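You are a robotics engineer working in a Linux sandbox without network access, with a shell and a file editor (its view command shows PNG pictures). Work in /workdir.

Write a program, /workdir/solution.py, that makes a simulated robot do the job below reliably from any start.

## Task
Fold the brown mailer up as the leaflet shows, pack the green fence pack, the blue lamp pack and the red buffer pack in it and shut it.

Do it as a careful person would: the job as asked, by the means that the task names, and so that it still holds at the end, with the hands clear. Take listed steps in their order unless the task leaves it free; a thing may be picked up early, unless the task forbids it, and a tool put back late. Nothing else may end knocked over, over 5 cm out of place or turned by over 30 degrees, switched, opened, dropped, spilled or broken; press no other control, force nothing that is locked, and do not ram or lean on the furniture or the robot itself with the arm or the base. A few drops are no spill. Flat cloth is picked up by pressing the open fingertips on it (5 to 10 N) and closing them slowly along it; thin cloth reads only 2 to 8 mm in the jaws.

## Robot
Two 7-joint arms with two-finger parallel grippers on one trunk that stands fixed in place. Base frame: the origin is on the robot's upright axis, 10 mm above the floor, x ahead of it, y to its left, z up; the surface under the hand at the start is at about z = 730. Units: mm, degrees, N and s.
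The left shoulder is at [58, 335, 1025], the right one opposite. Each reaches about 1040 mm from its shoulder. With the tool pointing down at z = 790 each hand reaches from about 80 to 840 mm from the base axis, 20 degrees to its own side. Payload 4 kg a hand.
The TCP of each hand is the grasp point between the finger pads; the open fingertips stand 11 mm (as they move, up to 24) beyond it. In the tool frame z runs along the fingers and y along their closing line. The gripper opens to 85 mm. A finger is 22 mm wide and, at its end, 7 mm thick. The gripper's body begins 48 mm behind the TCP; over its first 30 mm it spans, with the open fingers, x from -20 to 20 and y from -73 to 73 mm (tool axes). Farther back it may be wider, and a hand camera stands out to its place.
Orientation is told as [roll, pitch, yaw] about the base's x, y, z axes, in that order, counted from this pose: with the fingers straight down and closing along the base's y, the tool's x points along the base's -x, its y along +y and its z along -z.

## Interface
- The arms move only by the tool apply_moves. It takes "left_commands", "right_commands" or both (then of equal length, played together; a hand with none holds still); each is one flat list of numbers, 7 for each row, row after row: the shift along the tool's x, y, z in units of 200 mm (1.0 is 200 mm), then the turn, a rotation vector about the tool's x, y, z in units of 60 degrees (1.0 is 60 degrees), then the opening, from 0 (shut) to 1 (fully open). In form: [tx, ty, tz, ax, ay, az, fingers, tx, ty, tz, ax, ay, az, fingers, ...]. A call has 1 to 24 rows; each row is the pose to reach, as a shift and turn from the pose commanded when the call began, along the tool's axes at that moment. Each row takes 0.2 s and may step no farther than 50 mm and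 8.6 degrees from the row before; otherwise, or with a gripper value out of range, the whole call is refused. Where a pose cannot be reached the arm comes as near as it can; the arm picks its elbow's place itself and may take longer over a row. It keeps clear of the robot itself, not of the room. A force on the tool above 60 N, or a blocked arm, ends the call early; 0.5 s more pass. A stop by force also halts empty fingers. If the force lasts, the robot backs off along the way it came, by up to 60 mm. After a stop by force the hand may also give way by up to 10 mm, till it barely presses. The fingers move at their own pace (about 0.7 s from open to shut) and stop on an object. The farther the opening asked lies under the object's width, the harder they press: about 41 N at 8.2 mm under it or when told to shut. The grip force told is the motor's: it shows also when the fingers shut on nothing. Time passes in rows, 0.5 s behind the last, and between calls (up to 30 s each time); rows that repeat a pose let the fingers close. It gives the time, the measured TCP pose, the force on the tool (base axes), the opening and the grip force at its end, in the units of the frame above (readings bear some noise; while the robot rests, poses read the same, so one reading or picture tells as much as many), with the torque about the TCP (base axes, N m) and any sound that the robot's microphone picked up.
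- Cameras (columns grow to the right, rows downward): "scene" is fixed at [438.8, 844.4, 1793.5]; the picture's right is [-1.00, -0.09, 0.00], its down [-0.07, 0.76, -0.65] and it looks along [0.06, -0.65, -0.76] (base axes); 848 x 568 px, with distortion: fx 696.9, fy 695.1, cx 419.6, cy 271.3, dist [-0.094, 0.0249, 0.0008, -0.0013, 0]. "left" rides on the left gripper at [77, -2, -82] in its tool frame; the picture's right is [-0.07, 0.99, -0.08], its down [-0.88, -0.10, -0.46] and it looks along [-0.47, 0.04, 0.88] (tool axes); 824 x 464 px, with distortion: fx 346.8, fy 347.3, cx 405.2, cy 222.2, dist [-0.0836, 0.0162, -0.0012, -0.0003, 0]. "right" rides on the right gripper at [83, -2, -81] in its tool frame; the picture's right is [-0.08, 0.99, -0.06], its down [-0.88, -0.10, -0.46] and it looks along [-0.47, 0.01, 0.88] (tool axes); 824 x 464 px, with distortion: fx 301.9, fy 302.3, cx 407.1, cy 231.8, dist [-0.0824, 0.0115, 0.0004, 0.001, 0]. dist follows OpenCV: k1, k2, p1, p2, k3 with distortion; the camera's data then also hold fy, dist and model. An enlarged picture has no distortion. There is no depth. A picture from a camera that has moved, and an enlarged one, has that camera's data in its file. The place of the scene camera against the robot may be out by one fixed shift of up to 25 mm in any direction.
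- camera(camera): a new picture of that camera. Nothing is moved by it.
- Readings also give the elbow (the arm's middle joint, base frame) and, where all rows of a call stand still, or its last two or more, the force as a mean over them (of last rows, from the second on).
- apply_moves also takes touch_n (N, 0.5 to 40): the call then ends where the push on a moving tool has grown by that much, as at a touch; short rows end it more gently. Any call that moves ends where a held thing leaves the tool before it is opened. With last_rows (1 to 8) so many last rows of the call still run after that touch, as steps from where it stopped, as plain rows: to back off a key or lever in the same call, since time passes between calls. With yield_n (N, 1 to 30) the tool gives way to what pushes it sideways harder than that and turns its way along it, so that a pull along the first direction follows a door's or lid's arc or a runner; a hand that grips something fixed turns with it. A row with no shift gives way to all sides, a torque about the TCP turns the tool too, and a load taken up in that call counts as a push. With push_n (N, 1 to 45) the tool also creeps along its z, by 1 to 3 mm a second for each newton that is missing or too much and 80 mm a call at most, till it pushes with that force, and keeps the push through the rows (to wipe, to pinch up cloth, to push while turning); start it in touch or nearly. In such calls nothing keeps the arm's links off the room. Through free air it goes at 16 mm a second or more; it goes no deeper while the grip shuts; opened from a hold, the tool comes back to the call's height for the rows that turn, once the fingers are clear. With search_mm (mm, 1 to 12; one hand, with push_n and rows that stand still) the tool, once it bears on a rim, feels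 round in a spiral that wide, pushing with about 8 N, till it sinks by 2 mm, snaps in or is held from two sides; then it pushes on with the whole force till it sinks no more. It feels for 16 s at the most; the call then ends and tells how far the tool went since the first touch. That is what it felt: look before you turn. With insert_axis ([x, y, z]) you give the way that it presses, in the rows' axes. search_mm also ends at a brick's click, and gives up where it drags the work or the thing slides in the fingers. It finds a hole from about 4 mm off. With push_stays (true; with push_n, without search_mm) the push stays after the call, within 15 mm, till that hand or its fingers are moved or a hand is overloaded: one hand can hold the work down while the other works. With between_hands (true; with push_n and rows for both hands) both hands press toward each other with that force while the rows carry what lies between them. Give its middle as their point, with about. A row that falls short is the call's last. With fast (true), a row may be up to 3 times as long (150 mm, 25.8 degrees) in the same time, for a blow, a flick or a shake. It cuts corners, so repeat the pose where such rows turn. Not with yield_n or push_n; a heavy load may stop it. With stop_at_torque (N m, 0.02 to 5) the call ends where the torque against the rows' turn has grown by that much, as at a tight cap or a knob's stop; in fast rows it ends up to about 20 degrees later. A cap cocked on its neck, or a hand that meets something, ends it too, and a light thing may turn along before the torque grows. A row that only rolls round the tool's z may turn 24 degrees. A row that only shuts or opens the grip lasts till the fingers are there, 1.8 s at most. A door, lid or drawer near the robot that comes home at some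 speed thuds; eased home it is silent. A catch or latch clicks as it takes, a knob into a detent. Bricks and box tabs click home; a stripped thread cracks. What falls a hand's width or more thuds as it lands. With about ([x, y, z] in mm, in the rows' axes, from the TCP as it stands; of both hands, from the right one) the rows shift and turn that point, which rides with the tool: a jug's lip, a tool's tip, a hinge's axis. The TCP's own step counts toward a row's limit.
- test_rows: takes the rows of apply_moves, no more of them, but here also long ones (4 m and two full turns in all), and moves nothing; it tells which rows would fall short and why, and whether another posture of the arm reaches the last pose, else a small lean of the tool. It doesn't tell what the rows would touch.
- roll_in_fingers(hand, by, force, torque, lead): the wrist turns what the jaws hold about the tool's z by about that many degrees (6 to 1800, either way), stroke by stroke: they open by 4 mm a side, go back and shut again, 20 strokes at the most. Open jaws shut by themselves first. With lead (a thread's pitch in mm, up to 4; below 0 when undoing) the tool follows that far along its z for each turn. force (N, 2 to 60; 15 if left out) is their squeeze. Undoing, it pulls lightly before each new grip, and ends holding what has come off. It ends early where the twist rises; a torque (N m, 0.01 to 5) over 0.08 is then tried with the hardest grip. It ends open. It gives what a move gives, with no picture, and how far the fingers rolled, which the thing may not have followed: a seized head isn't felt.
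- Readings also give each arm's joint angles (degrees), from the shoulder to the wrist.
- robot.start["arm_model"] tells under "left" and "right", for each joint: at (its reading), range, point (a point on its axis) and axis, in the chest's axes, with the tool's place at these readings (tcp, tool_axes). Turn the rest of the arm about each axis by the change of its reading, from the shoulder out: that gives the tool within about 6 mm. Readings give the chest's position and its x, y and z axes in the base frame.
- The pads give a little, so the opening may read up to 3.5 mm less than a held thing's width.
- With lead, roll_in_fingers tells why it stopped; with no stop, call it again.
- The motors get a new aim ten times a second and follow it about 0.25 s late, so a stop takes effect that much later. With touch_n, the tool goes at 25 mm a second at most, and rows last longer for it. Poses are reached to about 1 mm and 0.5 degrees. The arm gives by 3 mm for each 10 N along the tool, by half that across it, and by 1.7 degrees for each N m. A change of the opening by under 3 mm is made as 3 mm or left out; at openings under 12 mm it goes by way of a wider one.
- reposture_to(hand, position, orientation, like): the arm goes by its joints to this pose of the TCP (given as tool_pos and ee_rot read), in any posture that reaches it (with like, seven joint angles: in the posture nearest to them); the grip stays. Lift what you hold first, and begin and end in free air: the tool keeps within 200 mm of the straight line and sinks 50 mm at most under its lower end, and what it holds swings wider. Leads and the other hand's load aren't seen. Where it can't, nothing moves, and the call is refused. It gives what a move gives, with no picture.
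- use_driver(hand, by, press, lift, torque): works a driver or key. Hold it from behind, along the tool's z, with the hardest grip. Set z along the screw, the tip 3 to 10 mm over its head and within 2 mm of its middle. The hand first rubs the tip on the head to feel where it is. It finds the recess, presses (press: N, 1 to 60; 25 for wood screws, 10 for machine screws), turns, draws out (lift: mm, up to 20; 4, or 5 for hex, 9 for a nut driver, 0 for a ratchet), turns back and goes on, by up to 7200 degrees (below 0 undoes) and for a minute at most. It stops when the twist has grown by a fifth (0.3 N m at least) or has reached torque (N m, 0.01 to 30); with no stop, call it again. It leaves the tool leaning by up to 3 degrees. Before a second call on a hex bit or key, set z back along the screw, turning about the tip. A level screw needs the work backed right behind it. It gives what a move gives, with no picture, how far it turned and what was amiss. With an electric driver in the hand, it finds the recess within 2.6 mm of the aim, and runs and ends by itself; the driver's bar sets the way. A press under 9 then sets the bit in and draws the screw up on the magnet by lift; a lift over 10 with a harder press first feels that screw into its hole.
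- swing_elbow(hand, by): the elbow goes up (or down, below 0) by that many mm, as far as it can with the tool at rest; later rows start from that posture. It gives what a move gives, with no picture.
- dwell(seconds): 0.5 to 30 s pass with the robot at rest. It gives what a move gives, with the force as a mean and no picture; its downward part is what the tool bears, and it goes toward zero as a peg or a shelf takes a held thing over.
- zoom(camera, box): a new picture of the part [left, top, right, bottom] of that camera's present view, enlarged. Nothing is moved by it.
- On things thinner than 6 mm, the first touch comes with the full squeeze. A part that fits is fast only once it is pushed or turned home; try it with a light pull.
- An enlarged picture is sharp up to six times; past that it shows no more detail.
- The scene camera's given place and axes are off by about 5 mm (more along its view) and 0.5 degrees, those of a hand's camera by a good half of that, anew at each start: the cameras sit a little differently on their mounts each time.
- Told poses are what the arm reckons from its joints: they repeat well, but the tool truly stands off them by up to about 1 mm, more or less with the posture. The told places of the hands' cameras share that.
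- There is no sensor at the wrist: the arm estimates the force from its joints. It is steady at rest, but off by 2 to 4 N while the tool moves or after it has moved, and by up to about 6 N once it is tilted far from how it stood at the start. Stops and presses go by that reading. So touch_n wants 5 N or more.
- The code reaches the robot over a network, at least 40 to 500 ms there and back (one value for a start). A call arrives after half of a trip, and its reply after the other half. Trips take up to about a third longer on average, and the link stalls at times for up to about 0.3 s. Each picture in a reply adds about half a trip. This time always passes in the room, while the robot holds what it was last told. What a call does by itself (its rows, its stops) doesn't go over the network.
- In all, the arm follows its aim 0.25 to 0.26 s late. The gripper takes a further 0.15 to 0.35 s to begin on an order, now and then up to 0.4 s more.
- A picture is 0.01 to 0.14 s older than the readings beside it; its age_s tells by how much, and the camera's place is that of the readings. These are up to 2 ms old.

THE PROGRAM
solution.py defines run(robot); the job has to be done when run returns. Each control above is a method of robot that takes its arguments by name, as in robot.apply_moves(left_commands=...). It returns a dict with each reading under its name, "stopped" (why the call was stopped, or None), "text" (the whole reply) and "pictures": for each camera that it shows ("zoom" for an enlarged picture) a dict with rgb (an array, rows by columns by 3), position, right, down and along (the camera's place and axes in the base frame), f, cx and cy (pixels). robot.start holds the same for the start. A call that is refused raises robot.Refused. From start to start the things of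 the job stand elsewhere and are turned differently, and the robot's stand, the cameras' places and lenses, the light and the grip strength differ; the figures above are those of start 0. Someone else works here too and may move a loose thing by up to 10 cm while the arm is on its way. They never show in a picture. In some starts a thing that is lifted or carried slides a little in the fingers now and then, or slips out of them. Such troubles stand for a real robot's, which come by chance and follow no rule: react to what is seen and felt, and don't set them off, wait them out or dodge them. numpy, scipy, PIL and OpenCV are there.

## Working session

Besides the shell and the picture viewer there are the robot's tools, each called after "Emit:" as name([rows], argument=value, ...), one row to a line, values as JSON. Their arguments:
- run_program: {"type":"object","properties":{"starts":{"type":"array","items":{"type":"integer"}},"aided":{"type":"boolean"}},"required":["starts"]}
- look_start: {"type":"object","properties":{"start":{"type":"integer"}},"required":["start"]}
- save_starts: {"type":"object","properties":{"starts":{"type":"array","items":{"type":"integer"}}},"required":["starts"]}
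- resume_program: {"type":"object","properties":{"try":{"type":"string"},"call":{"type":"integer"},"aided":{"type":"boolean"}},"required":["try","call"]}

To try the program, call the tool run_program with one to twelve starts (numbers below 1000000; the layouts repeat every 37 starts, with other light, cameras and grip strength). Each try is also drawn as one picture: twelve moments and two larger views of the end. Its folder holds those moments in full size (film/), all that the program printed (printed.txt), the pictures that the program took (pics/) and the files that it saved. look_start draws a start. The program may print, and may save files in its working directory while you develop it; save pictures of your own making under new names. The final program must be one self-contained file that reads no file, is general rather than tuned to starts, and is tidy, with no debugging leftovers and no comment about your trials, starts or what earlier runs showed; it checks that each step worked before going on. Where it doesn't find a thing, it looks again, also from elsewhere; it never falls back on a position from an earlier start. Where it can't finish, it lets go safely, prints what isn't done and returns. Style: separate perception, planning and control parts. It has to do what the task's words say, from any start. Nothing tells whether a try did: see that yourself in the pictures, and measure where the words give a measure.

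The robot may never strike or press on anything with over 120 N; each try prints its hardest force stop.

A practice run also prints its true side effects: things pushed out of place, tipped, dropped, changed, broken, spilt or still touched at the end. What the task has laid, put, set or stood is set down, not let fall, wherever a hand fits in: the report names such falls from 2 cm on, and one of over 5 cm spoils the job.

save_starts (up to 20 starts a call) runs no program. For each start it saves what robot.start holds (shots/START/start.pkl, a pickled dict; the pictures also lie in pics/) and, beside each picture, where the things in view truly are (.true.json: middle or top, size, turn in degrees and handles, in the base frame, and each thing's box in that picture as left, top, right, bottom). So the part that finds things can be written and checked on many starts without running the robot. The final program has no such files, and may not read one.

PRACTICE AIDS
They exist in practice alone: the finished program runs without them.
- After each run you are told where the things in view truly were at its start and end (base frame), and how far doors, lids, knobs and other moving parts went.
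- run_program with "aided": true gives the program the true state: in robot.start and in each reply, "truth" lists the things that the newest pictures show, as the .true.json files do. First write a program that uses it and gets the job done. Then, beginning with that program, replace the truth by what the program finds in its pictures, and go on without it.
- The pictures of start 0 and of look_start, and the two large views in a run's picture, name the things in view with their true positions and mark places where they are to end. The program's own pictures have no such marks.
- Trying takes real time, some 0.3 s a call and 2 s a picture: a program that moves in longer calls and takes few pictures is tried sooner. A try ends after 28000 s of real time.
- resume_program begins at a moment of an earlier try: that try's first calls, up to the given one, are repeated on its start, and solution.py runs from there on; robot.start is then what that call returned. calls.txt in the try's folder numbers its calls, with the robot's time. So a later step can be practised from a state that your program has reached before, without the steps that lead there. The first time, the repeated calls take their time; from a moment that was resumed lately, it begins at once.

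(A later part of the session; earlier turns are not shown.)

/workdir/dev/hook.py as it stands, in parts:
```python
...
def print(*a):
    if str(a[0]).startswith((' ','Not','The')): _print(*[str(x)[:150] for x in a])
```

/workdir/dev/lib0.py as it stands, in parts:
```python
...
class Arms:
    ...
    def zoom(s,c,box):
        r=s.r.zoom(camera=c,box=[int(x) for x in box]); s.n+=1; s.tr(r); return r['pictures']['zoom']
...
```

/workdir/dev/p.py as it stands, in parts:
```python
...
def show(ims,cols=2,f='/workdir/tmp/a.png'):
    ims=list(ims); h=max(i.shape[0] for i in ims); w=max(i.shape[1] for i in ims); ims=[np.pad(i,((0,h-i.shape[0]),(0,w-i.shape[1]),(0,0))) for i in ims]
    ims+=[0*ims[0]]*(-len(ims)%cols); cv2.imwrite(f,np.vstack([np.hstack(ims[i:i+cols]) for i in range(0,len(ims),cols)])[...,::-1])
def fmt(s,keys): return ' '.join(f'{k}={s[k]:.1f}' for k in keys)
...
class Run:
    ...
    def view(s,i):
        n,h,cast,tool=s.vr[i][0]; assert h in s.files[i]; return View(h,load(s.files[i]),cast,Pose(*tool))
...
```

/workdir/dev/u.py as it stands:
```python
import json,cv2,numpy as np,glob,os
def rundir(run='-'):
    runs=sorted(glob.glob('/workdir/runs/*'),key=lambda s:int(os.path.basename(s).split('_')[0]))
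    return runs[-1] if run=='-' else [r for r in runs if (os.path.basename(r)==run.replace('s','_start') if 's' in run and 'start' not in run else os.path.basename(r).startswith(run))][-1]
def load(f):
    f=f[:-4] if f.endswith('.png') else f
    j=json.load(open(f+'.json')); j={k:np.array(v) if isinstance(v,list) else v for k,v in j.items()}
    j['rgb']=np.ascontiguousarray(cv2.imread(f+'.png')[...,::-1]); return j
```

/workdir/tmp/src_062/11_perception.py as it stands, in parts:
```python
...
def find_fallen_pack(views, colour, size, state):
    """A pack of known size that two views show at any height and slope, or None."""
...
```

```bash
cd /workdir && dev/t 064s4 13 0 | cut -c1-200 | head -50; cat dev/hook.py; cat dev/m.py; cat dev/p.py
```

```text
13 put the blue pack in 0
272 
275  L[-325,-112,120]g85.0f[1,0,0]
277  L[-324,-112,36]g60.5f[1,-1,1]
278  L[-324,-112,5]g60.5f[0,0,2]
279  L[-324,-112,7]g46.0/14f[-1,0,2]
280  L[-324,-111,7]g44.9/23f[0,-2,6]
281  L[-324,-112,31]g44.9/18f[0,0,-1]
283  L[1,0,100]g37.5f[0,0,0]
284  L[1,0,99]g37.5f[0,-1,0]
285  L[0,0,99]g32.9f[1,-1,1]
286  L[0,-1,199]g32.9f[0,-1,0]
287  L[0,-1,199]g32.9f[0,0,0]
288 
292  L[-202,-39,185]g85.0f[1,-2,0]
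294  L[-93,-36,185]g85.0f[0,0,0]
296  L[-68,8,141]g85.0f[0,-2,0] x=501 yaw=-94 lid=-2
297  L[-67,7,82]g60.5f[0,-1,1] y=-33
298  L[-64,10,70]g60.5f[1,0,1]
299  L[-66,9,170]g60.5f[0,-1,1]
300  L[-65,9,170]g60.5f[0,0,1]
301 
305  L[-201,-49,185]g85.0f[1,-1,2]
307  L[-92,-41,185]g85.0f[1,0,0]
309  L[-67,6,140]g85.0f[1,0,2] x=508 y=-31 yaw=-97
310  L[-65,6,80]g60.5f[0,0,1]
311  L[-65,7,70]g60.5f[-1,-1,2]
312  L[-66,7,170]g60.5f[0,-1,1] y=-29
313  L[-66,6,170]g60.5f[-1,0,1]
314 
318  L[-200,-57,184]g85.0f[2,-1,0]
320  L[-91,-45,185]g85.0f[1,-2,1]
322  L[-67,7,140]g85.0f[1,0,1] x=514 y=-26 yaw=-100
323  L[-67,6,80]g60.5f[0,-1,2]
324  L[-66,7,71]g60.5f[2,0,2]
325  L[-67,7,170]g60.5f[1,-2,0]
326  L[-67,7,170]g60.5f[1,-2,0]
327 
331  L[-194,-68,185]g85.0f[1,-1,1]
333  L[-87,-49,185]g85.0f[1,-2,1]
335  L[-64,7,139]g85.0f[0,0,-1] x=522 y=-22 yaw=-103
336  L[-86,-49,186]g85.0f[1,-2,1]
338 

# ---- dev hook
import pickle
_SH={'front wall':'front','back wall':'back','left outer wall':'left outer','right outer wall':'right outer','left wall top':'left top','right wall top':'right top','left inner wall':'left inner','right inner wall':'right inner','left lid wing':'left wing','right lid wing':'right wing','tuck flap':'tuck','lid flap':'tuck'}
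def _ab(k): return {'front':'F','back':'B'}.get(k,''.join(w[0] for w in k.split()) if ' ' in k else k)
class _Spy:
    def __init__(s,r): s.r=r; s.n=_CALL; s.T={}; s.start=r.start; s.Refused=r.Refused; s.log=[]; s.pics=[]
    def __getattr__(s,name):
        def f(**kw):
            o=getattr(s.r,name)(**kw); s.n+=1
            for t in o.get('truth',[]): s.T[t['name']]=t
            if name=='apply_moves':
                if o['stopped'] and 'held thing' not in o['stopped'] and 'as was asked' not in o['stopped']: print('   stop',s.n,o['stopped'][:90])
                for l in o['text'].split('\n'):
                    if 'out of reach' in l: print('   !',s.n,l.replace('out of reach, approached as far as the arm can','OOR')[:130])
            return o
        return f
def _truth(T,s):
    t={}; R=rot(Z,s['yaw'])
    for n,e in T.items():
        if n.endswith(' ear') and abs(e['axis'][2])>.3: a=np.array(e['axis'])@R; a*=np.sign(a[2]); t[n.split()[3]]=90+np.degrees(np.arctan2(a[1],a[2]))*(1 if 'front' in n else -1)
    for n,e in T.items():
        if n=='brown mailer': t.update(x=e['centre'][0],y=e['centre'][1],yaw=e['yaw'])
        elif 'now' in e and n.startswith('brown'): t[_SH.get(n[13:],n[13:])]=e['now']
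    return t
def _trace(job,tag):
    A=job.arms; m=Site(job.state); t=_truth({e['name']:e for e in A.reply.get('truth',[])},job.state); o=f'{A.robot.n} {tag}'
    for k in SIDES:
        p=A.pose(k); tip=m.local(p.p+p.R[:,2]*tip_length(p.gap))
        if tip[2]<235 or p.gap<80: o+=f" {'LR'[k>0]}{np.round(tip).astype(int).tolist()}g{p.gap:.1f}{'/%.0f'%A.reading(k,'grip_force') if A.reading(k,'grip_force')>1 and p.gap>5 else ''}f{np.round(A.reading(k,'ft_force')@m.axes).astype(int).tolist()}".replace(', ',',')
    for k,v in t.items():
        if abs(v-job.tl.get(k,0))>1.4: o+=f' {_ab(k)}={v:.0f}'; job.tl[k]=v
    open('trace.txt','a').write(o+(f" [{A.reply['heard']}]" if A.reply.get('heard') else '')+'\n')
_run=run
def run(robot):
    global _SAVED,_FIRST,_CALL
    if _MANY:
        _SAVED=min(_MANY,key=lambda s:np.linalg.norm(lookout(s['job']['state'],-1).p-robot.start['left_tool_pos'])); _FIRST,_CALL=_SAVED['step'],_SAVED['call']
    spy=_Spy(robot); J=Job; init,steps,obs,view,follow,survey,prep=J.__init__,J.steps,J.observe,Arms.view,Arms.follow,J.survey,Arms.prepare; jobs=[]
    if _SAVED: spy.start={**robot.dwell(seconds=.5),**{k:robot.start.get(k,v) for k,v in _SAVED['start'].items()}}; spy.n+=1
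    def init2(s,r):
        init(s,r); jobs.append(s); s.tl={}
        if _SAVED: s.__dict__.update(_SAVED['job']); s.arms.casts=_SAVED['casts']
    def steps2(s):
        for i,(name,act,done) in enumerate(steps(s)):
            def act2(a,i=i,act=act,name=name):
                open('trace.txt','a').write(f'== {i} {name} {a}\n')
                pickle.dump(dict(step=i,attempt=a,call=spy.n,job={k:v for k,v in s.__dict__.items() if k!='arms'},casts=s.arms.casts,start={k:spy.start[k] for k in ('arm_model','chest axes','chest position')}),open('steps.pkl','ab'))
                s.tag=f'{i}{"abcdefgh"[a]}'; act(a)
            if _FIRST<=i<=_LAST: yield name,act2,done
    def view2(s,k):
        v=view(s,k); v.rec=(spy.n,HAND[k],s.casts[k],tuple(s.pose(k))); pickle.dump((v.rec,jobs[0].tag,dict(spy.T)),open('views.pkl','ab')); return v
    def report(s,expected):
        t=_truth(spy.T,s.state); o=f' {s.tag}@{spy.n}'
        for k,v in s.state.items():
            if k in t and (abs(t[k]-v)>(2.2 if k in PLACE else 10 if k.endswith(('ear','top','inner','wing')) else 3.5)): o+=f' {_ab(k)}={t[k]:.0f}({v-t[k]:+.0f})'
            elif k in expected or (k in ('front','back') and abs(v-s.before[k])>2): o+=f' {_ab(k)}{"=" if k in t else "~"}{t.get(k,v):.0f}'
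        _print(o,s.arms.heard[:5],end=';')
    def obs2(s,*outs):
        s.before=dict(s.state); spy.T={}; views=[]
        try: views=obs(s,*outs)
        finally:
            if spy.T and _SCENE: spy.camera(camera='scene')
            pickle.dump((s.tag,s.before,outs,[v.rec for v in views],dict(spy.T),s.state),open('obs.pkl','ab')); report(s,outs[0] if outs else {})
        return views
    def survey2(s,a):
        survey(s,a); m=spy.T.get('brown mailer'); _print(' '.join(f'{k}={s.state[k]:.0f}' for k in ('x','y','yaw','L','W','H')),m and np.round(np.array([s.state[k] for k in ('x','y','z','yaw','L','W')])-[*m['centre'],m['yaw'],*m['size'][:2]]+[0,0,1.5,0,0,0],1))
    def follow2(s,*a,**kw):
        try: return follow(s,*a,**kw)
        finally: _trace(jobs[0],'')
    J.__init__,J.steps,J.observe,Arms.view,Arms.follow,J.survey=init2,steps2,obs2,view2,follow2,survey2
    _run(spy)
_print=print
def print(*a):
    if str(a[0]).startswith((' ','Not','The')): _print(*[str(x)[:150] for x in a])
#!/usr/bin/env python3
"""montage: m.py [run|-] cols width pattern..."""
import sys,glob,os
from PIL import Image, ImageDraw
run=sys.argv[1]; runs=sorted(glob.glob('/workdir/runs/*'),key=lambda s:int(os.path.basename(s).split('_')[0]))
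from u import rundir; d=rundir(run)
cols=int(sys.argv[2]); w=int(sys.argv[3]); fs=[]
for p in sys.argv[4:]:
    if p.startswith('film'): fs+=sorted(glob.glob(f'{d}/film/*.png'))
    elif p[0]=='-': fs+=[f for f in sorted(glob.glob(f'{d}/pics/*.png'))][int(p):]
    elif p[0]=='/': fs+=sorted(glob.glob(f'{d}{p}*.png'))
    else: fs+=sorted(glob.glob(f'{d}/pics/*{p}*.png'))
ims=[Image.open(f).convert('RGB') for f in fs]; ims=[i.resize((w,i.height*w//i.width),Image.LANCZOS) for i in ims]; h=max(i.height for i in ims)
W=Image.new('RGB',(w*min(cols,len(ims)),h*((len(ims)+cols-1)//cols)))
for k,(i,f) in enumerate(zip(ims,fs)):
    ImageDraw.Draw(i).text((3,3),os.path.basename(f)[:-4],fill=(255,255,0)); W.paste(i,(k%cols*w,k//cols*h))
W.save('/workdir/tmp/a.png'); print(d,len(fs))
"""offline access to src/ for perception work"""
import sys,glob,pickle,os,json,time
sys.path.insert(0,'/workdir/dev')
import u as _u
from u import load,rundir
exec(''.join(open(f).read() for f in sorted(glob.glob('/workdir/src/*.py'))))
np.set_printoptions(precision=1,suppress=True,linewidth=200)
if 'Pose' not in globals(): Pose=namedtuple('Pose','p R gap')
def toolof(start,h,pic,gap=85):
    s=pickle.load(open(f'/workdir/shots/{start}/start.pkl','rb')); p0=s['pictures'][h]
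    R0=Rotation.from_euler('xyz',s[h+'_ee_rot'],degrees=True).as_matrix()@np.diag([-1.,1,-1]); C0=np.array([p0[k] for k in ('right','down','along')]).T; C=np.array([pic[k] for k in ('right','down','along')]).T
    Q=C@C0.T; return Pose(pic['position']+Q@(np.array(s[h+'_tool_pos'])-p0['position']),Q@R0,gap)
def draw(view,state,scale=1,inner=False):
    I=(view.rgb*(.6+.4*view.clear[...,None])).astype(np.uint8); I=cv2.resize(I,None,fx=scale,fy=scale,interpolation=cv2.INTER_CUBIC)
    if inner:
        for p in visible_edges(view,state,True).pixel: cv2.circle(I,tuple(np.round(((p+.5)*scale-.5)*16).astype(int).tolist()),16,(0,255,255),-1,cv2.LINE_AA,4)
    e=visible_edges(view,state); o=edge_offsets(view,e,3)
    for p,d in zip(e.pixel,o): cv2.circle(I,tuple(np.round(((p+.5)*scale-.5)*16).astype(int).tolist()),18,(0,0,255) if abs(d)<2.5 else (255,0,0),-1,cv2.LINE_AA,4)
    return I
def show(ims,cols=2,f='/workdir/tmp/a.png'):
    ims=list(ims); h=max(i.shape[0] for i in ims); w=max(i.shape[1] for i in ims); ims=[np.pad(i,((0,h-i.shape[0]),(0,w-i.shape[1]),(0,0))) for i in ims]
    ims+=[0*ims[0]]*(-len(ims)%cols); cv2.imwrite(f,np.vstack([np.hstack(ims[i:i+cols]) for i in range(0,len(ims),cols)])[...,::-1])
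def fmt(s,keys): return ' '.join(f'{k}={s[k]:.1f}' for k in keys)
def recs(f):
    o=[]
    if not os.path.exists(f): return o
    with open(f,'rb') as fo:
        while True:
            try: o.append(pickle.load(fo))
            except EOFError: return o
class Run:
    def __init__(s,r):
        s.d=rundir(r); s.vr=recs(s.d+'/views.pkl'); s.obs=recs(s.d+'/obs.pkl'); s.steps=recs(s.d+'/steps.pkl')
        s.files=sorted([f for f in glob.glob(s.d+'/pics/*t.png')],key=lambda f:int(os.path.basename(f).split('_')[0]))[-len(s.vr):]
        s.idx={v[0][0]:i for i,v in enumerate(s.vr)}
    def view(s,i):
        n,h,cast,tool=s.vr[i][0]; assert h in s.files[i]; return View(h,load(s.files[i]),cast,Pose(*tool))
    def views(s,recs): return [s.view(s.idx[r[0]]) for r in recs]
    def tagged(s,tag): return [i for i,v in enumerate(s.vr) if v[1]==tag]
_src=open('/workdir/dev/hook.py').read(); exec(_src[_src.index('_SH='):_src.index('class _Spy')]); exec(_src[_src.index('def _truth'):_src.index('def _trace')])
```

```bash
cd /workdir && cat > /tmp/v.py <<'E'
exec(open('/workdir/dev/p.py').read())
ims=[]
for r,ns in (('064s3',(304,306)),('064s4',(293,295))):
    R=Run(r)
    for n in ns:
        i=R.idx[n]; v=R.view(i); ims.append(v.rgb.astype(np.uint8))
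        print(r,n,{k:(np.round(e['centre']),e.get('yaw'),e.get('size'),{kk:vv for kk,vv in e.items() if kk not in('centre','yaw','size','name','box')}) for k,e in R.vr[i][2].items() if 'pack' in k})
show(ims)
E
python3 /tmp/v.py
```

```text
064s3 304 {'green fence pack': (array([499., 129., 829.]), -90.0, [119.0, 56.0, 17.0], {'tilt': 4, 'foot_top_z': [816.0, 842.0]}), 'blue lamp pack': (array([ 439., -224.,  752.]), -99.0, [89.0, 45.0, 15.0], {'tilt': 0, 'foot_top_z': [744.0, 759.0]}), 'red buffer pack': (array([326., 451., 753.]), -67.0, [83.0, 47.0, 17.0], {'tilt': 0, 'foot_top_z': [744.0, 761.0]})}
064s3 306 {'green fence pack': (array([499., 129., 829.]), -90.0, [119.0, 56.0, 17.0], {'tilt': 4, 'foot_top_z': [816.0, 842.0]}), 'blue lamp pack': (array([ 439., -224.,  752.]), -99.0, [89.0, 45.0, 15.0], {'tilt': 0, 'foot_top_z': [744.0, 759.0]}), 'red buffer pack': (array([326., 451., 753.]), -67.0, [83.0, 47.0, 17.0], {'tilt': 0, 'foot_top_z': [744.0, 761.0]})}
064s4 293 {'green fence pack': (array([495., -36., 756.]), -91.0, [112.0, 53.0, 16.0], {'tilt': 0, 'foot_top_z': [748.0, 764.0]}), 'blue lamp pack': (array([505.,  31., 799.]), -91.0, [93.0, 47.0, 15.0], {'tilt': 40, 'foot_top_z': [764.0, 835.0]}), 'red buffer pack': (array([ 333., -420.,  752.]), -64.0, [86.0, 49.0, 15.0], {'tilt': 0, 'foot_top_z': [745.0, 760.0]})}
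064s4 295 {'green fence pack': (array([495., -36., 756.]), -91.0, [112.0, 53.0, 16.0], {'tilt': 0, 'foot_top_z': [748.0, 764.0]}), 'blue lamp pack': (array([505.,  31., 799.]), -91.0, [93.0, 47.0, 15.0], {'tilt': 40, 'foot_top_z': [764.0, 835.0]}), 'red buffer pack': (array([ 333., -420.,  752.]), -64.0, [86.0, 49.0, 15.0], {'tilt': 0, 'foot_top_z': [745.0, 760.0]})}
```

View /workdir/tmp/a.png

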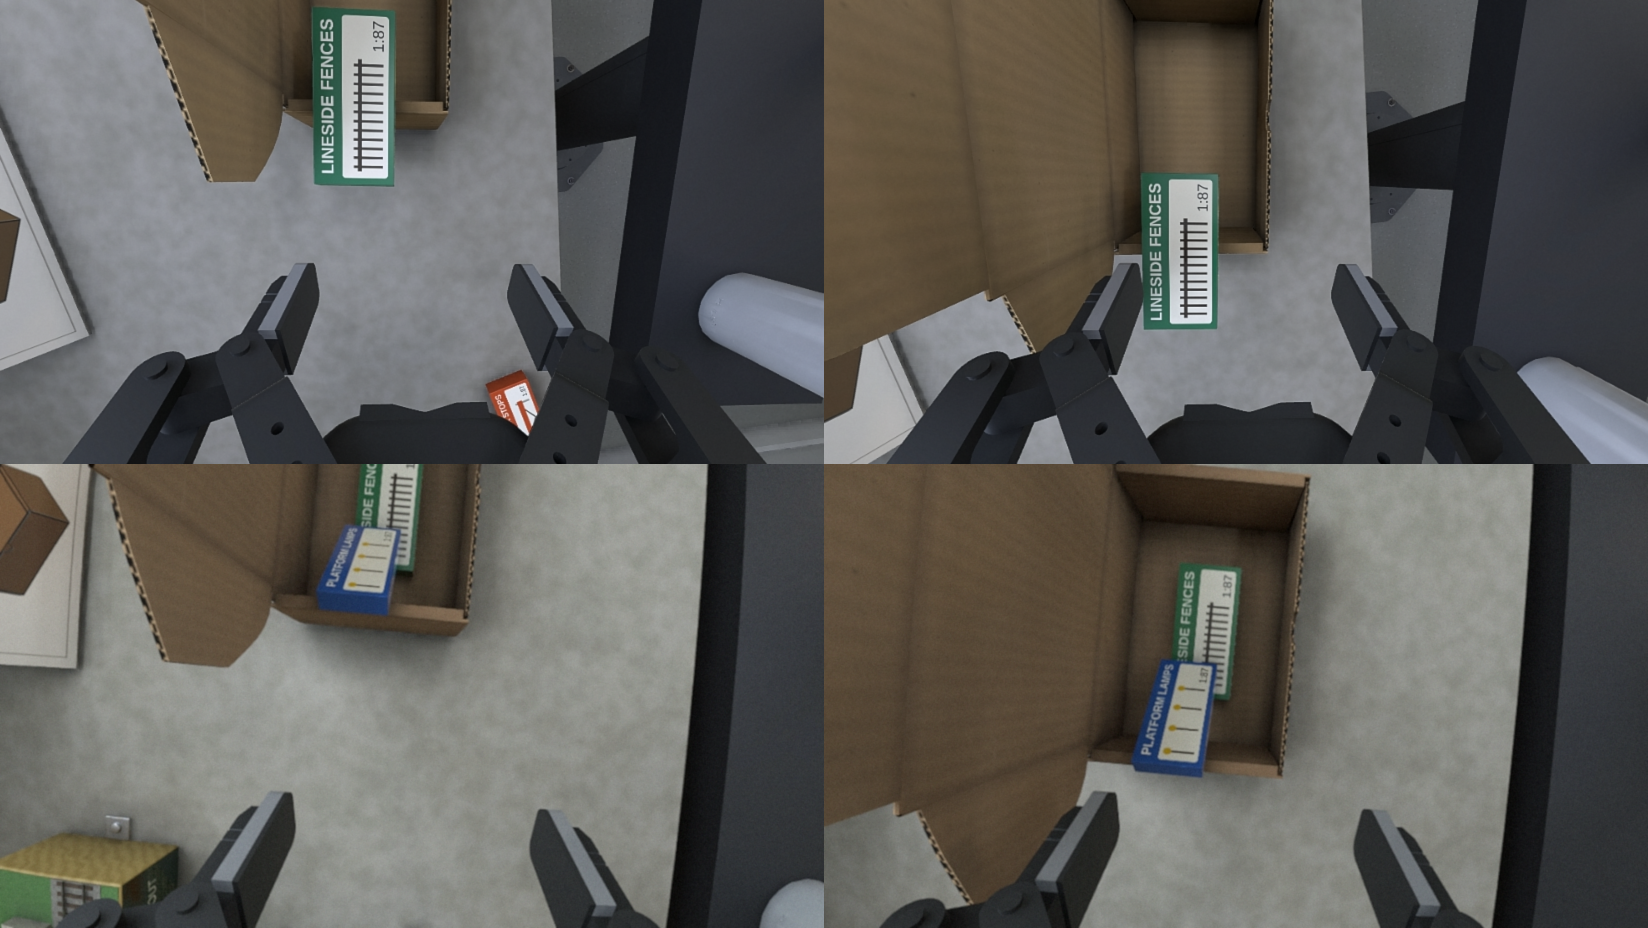

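```bash
cd /workdir && cp solution.py tmp/sol_064.py && rm -rf tmp/src_064 && cp -r src tmp/src_064 && printf 'def run(robot):\n    robot.dwell(seconds=1)\n' > solution.py; sed -n 280,286p runs/064_start4/calls.txt | cut -c1-250; sed -n 290,295p runs/064_start3/calls.txt | cut -c1-250
```

```text
280 677.1 s apply_moves
281 678.8 s apply_moves
282 683.0 s apply_moves
283 684.8 s apply_moves
284 685.9 s apply_moves
285 687.2 s apply_moves
286 690.4 s apply_moves
290 619.5 s apply_moves
291 621.0 s apply_moves
292 625.6 s apply_moves
293 627.1 s apply_moves
294 628.5 s apply_moves
295 629.9 s apply_moves
```

Emit:
resume_program(try="064_start4", call=291)

```text
start 4: the program ran to its end; ended at 701 s after 1 calls; force stops 0; side effects: blue lamp pack was let fall 4 cm into its place; picture: runs/065_start4/film.png
truly, at the start (base frame, mm): brown mailer middle [386.0, -65.0, 746.0], turned -79.0 degrees; green fence pack middle [320.0, 275.0, 753.0], turned -82.0 degrees; brown mailer inside top [391.0, -64.0, 748.0], turned -79.0 degrees; blue lamp pack middle [390.0, 289.0, 752.0], turned -79.0 degrees; red buffer pack middle [333.0, -420.0, 752.0], turned -64.0 degrees; brown mailer left lid wing middle [561.0, 91.0, 746.0], turned to 0.0 degrees (shut 90.0, open 0.0); brown mailer left back ear middle [459.0, 83.0, 746.0], turned to 0.0 degrees (shut 90.0, open 0.0); brown mailer right back ear middle [511.0, -174.0, 746.0], turned to 0.0 degrees (shut 90.0, open 0.0); red plug middle [619.0, 314.0, 751.0], turned 3.0 degrees; brown mailer left inner wall middle [344.0, 143.0, 746.0], turned to 0.0 degrees (shut 90.0, open 0.0); brown mailer right outer wall middle [414.0, -201.0, 746.0], turned to 0.0 degrees (shut 90.0, open 0.0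); brown mailer left wall top middle [352.0, 107.0, 746.0], turned to 0.0 degrees (shut 90.0, open 0.0); brown mailer right wall top middle [421.0, -238.0, 746.0], turned to 0.0 degrees (shut 90.0, open 0.0); brown mailer right lid wing middle [608.0, -142.0, 746.0], turned to 0.0 degrees (shut 90.0, open 0.0); brown mailer left outer wall middle [359.0, 71.0, 746.0], turned to 0.0 degrees (shut 90.0, open 0.0); brown mailer right inner wall middle [428.0, -274.0, 746.0], turned to 0.0 degrees (shut 90.0, open 0.0)
truly, at the end (base frame, mm): brown mailer middle [495.0, -36.0, 746.0], turned -91.0 degrees; green fence pack middle [495.0, -36.0, 756.0], turned -91.0 degrees; brown mailer inside top [500.0, -36.0, 748.0], turned -91.0 degrees; blue lamp pack middle [505.0, 31.0, 799.0], turned -91.0 degrees; red buffer pack middle [333.0, -420.0, 752.0], turned -64.0 degrees; brown mailer right lid wing middle [561.0, -156.0, 881.0], turned to 1.1 degrees (shut 90.0, open 0.0); brown mailer left lid wing middle [565.0, 81.0, 881.0], turned to 6.1 degrees (shut 90.0, open 0.0); brown mailer left wall top middle [498.0, 65.0, 814.0], turned to 92.6 degrees (shut 90.0, open 0.0); brown mailer right wall top middle [493.0, -137.0, 814.0], turned to 94.7 degrees (shut 90.0, open 0.0); brown mailer tuck flap middle [566.0, -38.0, 977.0], turned to 0.2 degrees (shut 90.0, open 0.0); brown mailer left outer wall middle [498.0, 69.0, 781.0], turned to 89.6 degrees (shut 90.0, open 0.0); brown mailer right outer wall middle [493.0, -141.0, 781.0], turned to 89.6 degrees (shut 90.0, open 0.0); brown mailer left inner wall middle [497.0, 61.0, 780.0], turned to 86.8 degrees (shut 90.0, open 0.0); brown mailer left back ear middle [535.0, 64.0, 779.0], turned to 89.6 degrees (shut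 90.0, open 0.0); brown mailer right back ear middle [531.0, -138.0, 779.0], turned to 89.6 degrees (shut 90.0, open 0.0); brown mailer right inner wall middle [493.0, -134.0, 780.0], turned to 84.7 degrees (shut 90.0, open 0.0)
truly, parts that move: brown mailer left lid wing turns from 90 (shut) to 0 (open) degrees: 0 at the start, 0 to 18.1 on the way, 6.1 at the end; brown mailer left back ear turns from 90 (shut) to 0 (open) degrees: 0 at the start, -9 to 147.4 on the way, 89.6 at the end; brown mailer right back ear turns from 90 (shut) to 0 (open) degrees: 0 at the start, -9 to 151 on the way, 89.6 at the end; brown mailer left inner wall turns from 90 (shut) to 0 (open) degrees: 0 at the start, 0 to 99.7 on the way, 86.8 at the end; brown mailer right outer wall turns from 90 (shut) to 0 (open) degrees: 0 at the start, 0 to 90.3 on the way, 89.6 at the end; brown mailer left wall top turns from 90 (shut) to 0 (open) degrees: 0 at the start, -0.5 to 99.3 on the way, 92.6 at the end; brown mailer right wall top turns from 90 (shut) to 0 (open) degrees: 0 at the start, -0.2 to 99.4 on the way, 94.7 at the end; brown mailer right lid wing turns from 90 (shut) to 0 (open) degrees: 0 at the start, 0 to 1.2 on the way, 1.1 at the end
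```

```bash
cd /workdir && for d in runs/*/; do if [ -f $d/trace.txt ]; then awk -v d=$d '/^== /{p=($2>=12&&$2<=14); if(p) n++} END{if(n) printf "%s:%d ", d, n}' $d/trace.txt; fi; done; echo; grep -l "pack" runs/*/printed.txt | tr '\n' ' '; echo; for d in runs/05*/ runs/06*/; do tr '\n' ' ' < $d/printed.txt | grep -o "interrupted[^;]* 1[234][a-d]@[0-9]*" | sed "s|^|$d |"; done; dev/t 064s8 14; dev/t 064s10 14; dev/t 063s4 13
```

```text
runs/048_start19/:4 runs/049_start19/:5 runs/050_start1/:4 runs/056_start7/:4 runs/057_start2/:4 runs/059_start7/:3 runs/060_start2/:3 runs/063_start0/:3 runs/063_start3/:3 runs/063_start4/:3 runs/063_start5/:3 runs/063_start6/:3 runs/064_start10/:3 runs/064_start11/:3 runs/064_start3/:4 runs/064_start4/:3 runs/064_start8/:3 runs/064_start9/:3 
runs/002_start0/printed.txt runs/015_start19/printed.txt runs/016_start19/printed.txt runs/046_start19/printed.txt runs/047_start19/printed.txt runs/048_start19/printed.txt runs/049_start19/printed.txt runs/050_start17/printed.txt runs/051_start17/printed.txt runs/052_start17/printed.txt runs/053_start1/printed.txt runs/055_start2/printed.txt runs/055_start7/printed.txt runs/056_start7/printed.txt runs/057_start2/printed.txt runs/059_start7/printed.txt runs/062_start2/printed.txt runs/063_start0/printed.txt runs/063_start4/printed.txt runs/063_start5/printed.txt runs/063_start6/printed.txt runs/064_start10/printed.txt runs/064_start11/printed.txt runs/064_start3/printed.txt runs/064_start8/printed.txt runs/064_start9/printed.txt 
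runs/050_start1/ interrupted: the right hand fell short  2b@77 B=-0 lid=0 lfe=-5(+5) x=537   2c@102 B=32 lid=0 lfe=-5(+5) x=540   3a@116 F=81 B=80 lid=1 lfe=-5(+5)   4a@123 lfe=-5(+5)   4a@136 rfe=-5(+5) x=499 y=57 yaw=-90   5a@153 B=72 lfe=90 lbe=90 rfe=-5(+5)   6a@169 rfe=91 rbe=91   7a@188 F=85 lo=41   8a@207 ro=41   10a@237 F~90 B=88 lo=90 lt=91 li=88 click, click  11a@269 F~89 B=89 ro=90 rt=95 ri=85(+5) click, click  12a@288 ri=85(+4)   13a@307 ri=85(+4)    interrupted: the left hand does not hold what it should  14a@325   14b@343
runs/057_start2/ interrupted: the left hand does not hold what it should  12a@263
runs/057_start2/ interrupted: the left hand does not hold what it should  12b@287
runs/057_start2/ interrupted: the left hand does not hold what it should  12c@311
runs/057_start2/ interrupted: the left hand does not hold what it should  12d@336
runs/064_start3/ interrupted: the left hand does not hold what it should  12a@302
runs/064_start3/ interrupted: something is in the way  12a@327
runs/064_start4/ interrupted: the left hand does not hold what it should  13a@291
runs/064_start4/ interrupted: something is in the way  13a@304
runs/064_start4/ interrupted: something is in the way  13a@317
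runs/064_start4/ interrupted: something is in the way  13a@330
14 put the red pack in 0
295 
298 
303  L[-383,-189,120]g85.0f[0,-2,-1]
305  L[-382,-187,35]g61.2f[0,-2,0]
306  L[-383,-187,5]g61.2f[1,-2,0]
307  L[-383,-187,5]g46.0/12f[1,-2,-2]
308  L[-383,-187,5]g45.5/22f[1,-2,-2]
309  L[-383,-187,31]g45.5/23f[0,-2,-1]
310  L[1,0,99]g45.5/23f[-2,-2,0]
311  L[0,0,63]g45.5/22f[-1,-2,1]
312  L[1,0,43]g45.5/22f[-1,-1,2] x=495
313  L[1,0,45]g52.5f[-1,-1,0]
314  L[0,0,64]g52.5f[-1,-2,-2]
315  L[-208,0,173]g16.5f[-1,-1,0]
316  L[-95,-31,185]g84.8f[-1,-3,-2]
318 
14 put the red pack in 0
315 
318 
321 
326  R[437,-169,121]g85.0f[0,-1,-2]
328  R[441,-172,35]g62.4f[0,1,-2]
329  R[441,-171,5]g62.4f[0,2,-2]
330  R[441,-172,5]g47.6/12f[1,1,-3]
331  R[441,-172,5]g47.2/20f[1,1,-3]
332  R[442,-171,31]g47.2/20f[0,0,-1]
334  R[0,0,108]g47.2/20f[1,2,-1]
335  R[1,0,65]g47.2/19f[0,0,-2]
336  R[0,0,42]g47.2/20f[1,-1,0]
337  R[0,0,43]g54.5f[2,-2,-1] x=503
338  R[0,0,64]g54.5f[-2,1,-2]
339  R[208,0,180]g16.4f[0,0,-2]
340  R[92,-38,185]g85.0f[0,2,-1]
342 
13 put the blue pack in 0
356 
359  L[-331,-122,120]g85.0f[0,0,0]
361  L[-331,-122,36]g60.5f[0,-1,1]
362  L[-331,-122,6]g60.5f[0,0,0]
363  L[-331,-122,7]g46.0/14f[2,0,-1]
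364  L[-331,-123,31]g46.0/14f[0,0,-1]
365  L[0,0,100]g46.0/13f[0,-1,-1]
366  L[1,0,26]g46.0/14f[0,-2,1]
367  L[0,0,28]g55.7f[0,-1,0]
368  L[0,0,48]g55.7f[1,-1,-1]
369  L[-205,-1,157]g19.6f[0,0,0]
370  L[-91,-40,186]g85.0f[0,0,-1]
372 
```

```bash
cd /workdir && cat > /tmp/v.py <<'E'
exec(open('/workdir/dev/p.py').read())
for r,ns,c,size in (('064s3',(304,306),'green',(119,56,17)),('064s3',(329,331),'green',(119,56,17)),('064s4',(293,295),'blue',(93,47,15)),('064s4',(306,308),'blue',(93,47,15))):
    R=Run(r); vs=[R.view(R.idx[n]) for n in ns]
    st=[o for o in R.obs if o[3] and o[3][-1][0]<ns[0]][-1][5]
    p=find_fallen_pack(vs,c,size,st); print(r,p and np.array(p),fmt(st,('x','y','yaw','back','lid')))
    print([(np.round(e['centre']),e['yaw'],e['tilt']) for k,e in R.vr[R.idx[ns[1]]][2].items() if c in k and 'pack' in k])
E
python3 /tmp/v.py; cat > solution.py <<'E'
def run(robot):
    robot.zoom(camera='scene',box=[270,130,510,330])
    robot.camera(camera='right')
E
```

```text
064s3 [499.3 128.7 826.2 -89.9  -4.5 119.   56.   17. ] x=493.9 y=23.3 yaw=-89.1 back=88.7 lid=-0.9
[(array([499., 129., 829.]), -90.0, 4)]
064s3 None x=493.9 y=22.6 yaw=-90.3 back=89.5 lid=11.0
[(array([504.,  81., 799.]), -67.0, 44)]
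064s4 [505.5  30.1 798.4 -92.3 -39.2  93.   47.   15. ] x=496.2 y=-36.9 yaw=-91.0 back=88.8 lid=0.4
[(array([505.,  31., 799.]), -91.0, 40)]
064s4 [514.5  30.4 797.4  85.1  37.4  93.   47.   15. ] x=502.9 y=-34.0 yaw=-94.1 back=89.0 lid=-1.2
[(array([514.,  32., 799.]), -94.0, 39)]
```

Emit:
resume_program(try="064_start3", call=308)

```text
start 3: the program ran to its end; ended at 649 s after 2 calls; force stops 0; side effects: pk fences is still touched; parcel left dust is still touched; picture: runs/066_start3/film.png
truly, at the start (base frame, mm): brown mailer middle [484.0, 88.0, 746.0], turned -114.0 degrees; green fence pack middle [464.0, 444.0, 753.0], turned -73.0 degrees; brown mailer inside top [487.0, 87.0, 747.0], turned -114.0 degrees; blue lamp pack middle [439.0, -224.0, 752.0], turned -99.0 degrees; red buffer pack middle [326.0, 451.0, 753.0], turned -67.0 degrees; brown mailer left inner wall middle [575.0, 293.0, 746.0], turned to 0.0 degrees (shut 90.0, open 0.0); brown mailer left front ear middle [450.0, 247.0, 746.0], turned to -0.0 degrees (shut 90.0, open 0.0); brown mailer left wall top middle [559.0, 257.0, 746.0], turned to 0.0 degrees (shut 90.0, open 0.0); brown mailer left outer wall middle [543.0, 220.0, 746.0], turned to -0.0 degrees (shut 90.0, open 0.0); blue plug middle [520.0, 599.0, 751.0], turned 77.0 degrees; brown mailer right front ear middle [343.0, 8.0, 746.0], turned to -0.0 degrees (shut 90.0, open 0.0); brown mailer right outer wall middle [425.0, -44.0, 746.0], turned to -0.0 degrees (shut 90.0, open 0.0); brown mailer right wall top middle [408.0, -80.0, 746.0], turned to 0.0 degrees (shut 90.0, open 0.0); brown mailer right inner wall middle [392.0, -116.0, 746.0], turned to 0.0 degrees (shut 90.0, open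 0.0); red plug middle [618.0, 596.0, 751.0], turned -165.0 degrees; yellow plug middle [526.0, 642.0, 751.0], turned 101.0 degrees
truly, at the end (base frame, mm): brown mailer middle [505.0, 23.0, 779.0], turned -89.0 degrees; green fence pack middle [557.0, 127.0, 843.0], turned -89.0 degrees; brown mailer inside top [509.0, 23.0, 778.0], turned -89.0 degrees; blue lamp pack middle [439.0, -224.0, 752.0], turned -99.0 degrees; red buffer pack middle [326.0, 451.0, 753.0], turned -67.0 degrees; brown mailer left front ear middle [495.0, 128.0, 827.0], turned to 89.5 degrees (shut 90.0, open 0.0); brown mailer left wall top middle [544.0, 128.0, 840.0], turned to 94.8 degrees (shut 90.0, open 0.0); brown mailer left outer wall middle [524.0, 131.0, 809.0], turned to 89.6 degrees (shut 90.0, open 0.0); brown mailer left inner wall middle [524.0, 124.0, 809.0], turned to 84.6 degrees (shut 90.0, open 0.0); brown mailer left lid wing middle [579.0, 148.0, 858.0], turned to -3.9 degrees (shut 90.0, open 0.0); brown mailer left back ear middle [555.0, 128.0, 790.0], turned to 89.5 degrees (shut 90.0, open 0.0); brown mailer front wall middle [474.0, 23.0, 843.0], turned to 89.3 degrees (shut 90.0, open 0.0); brown mailer tuck flap middle [544.0, 24.0, 943.0], turned to 0.2 degrees (shut 90.0, open 0.0); brown mailer lid middle [579.0, 24.0, 858.0], turned to 60.4 degrees (shut 90.0, open 0.0); brown mailer back wall middle [578.0, 24.0, 774.0], turned to 85.0 degrees (shut 90.0, open 0.0); brown mailer right lid wing middle [579.0, -99.0, 857.0], turned to 2.0 degrees (shut 90.0, open 0.0)
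truly, parts that move: brown mailer left inner wall turns from 90 (shut) to 0 (open) degrees: 0 at the start, -0.2 to 99.6 on the way, 84.6 at the end; brown mailer left front ear turns from 90 (shut) to 0 (open) degrees: -0 at the start, -17.9 to 152.3 on the way, 89.5 at the end; brown mailer left wall top turns from 90 (shut) to 0 (open) degrees: 0 at the start, 0 to 99.5 on the way, 94.8 at the end; brown mailer left outer wall turns from 90 (shut) to 0 (open) degrees: -0 at the start, -0 to 90.3 on the way, 89.6 at the end; brown mailer right front ear turns from 90 (shut) to 0 (open) degrees: -0 at the start, -17.9 to 150.6 on the way, 89.5 at the end; brown mailer right outer wall turns from 90 (shut) to 0 (open) degrees: -0 at the start, -0 to 90.3 on the way, 89.6 at the end; brown mailer right wall top turns from 90 (shut) to 0 (open) degrees: 0 at the start, 0 to 99.5 on the way, 93.8 at the end; brown mailer right inner wall turns from 90 (shut) to 0 (open) degrees: 0 at the start, 0 to 100.8 on the way, 85.6 at the end
```

```bash
cd /workdir && dev/m.py - 2 700 -2
```

```text
/workdir/runs/066_start3 2
```

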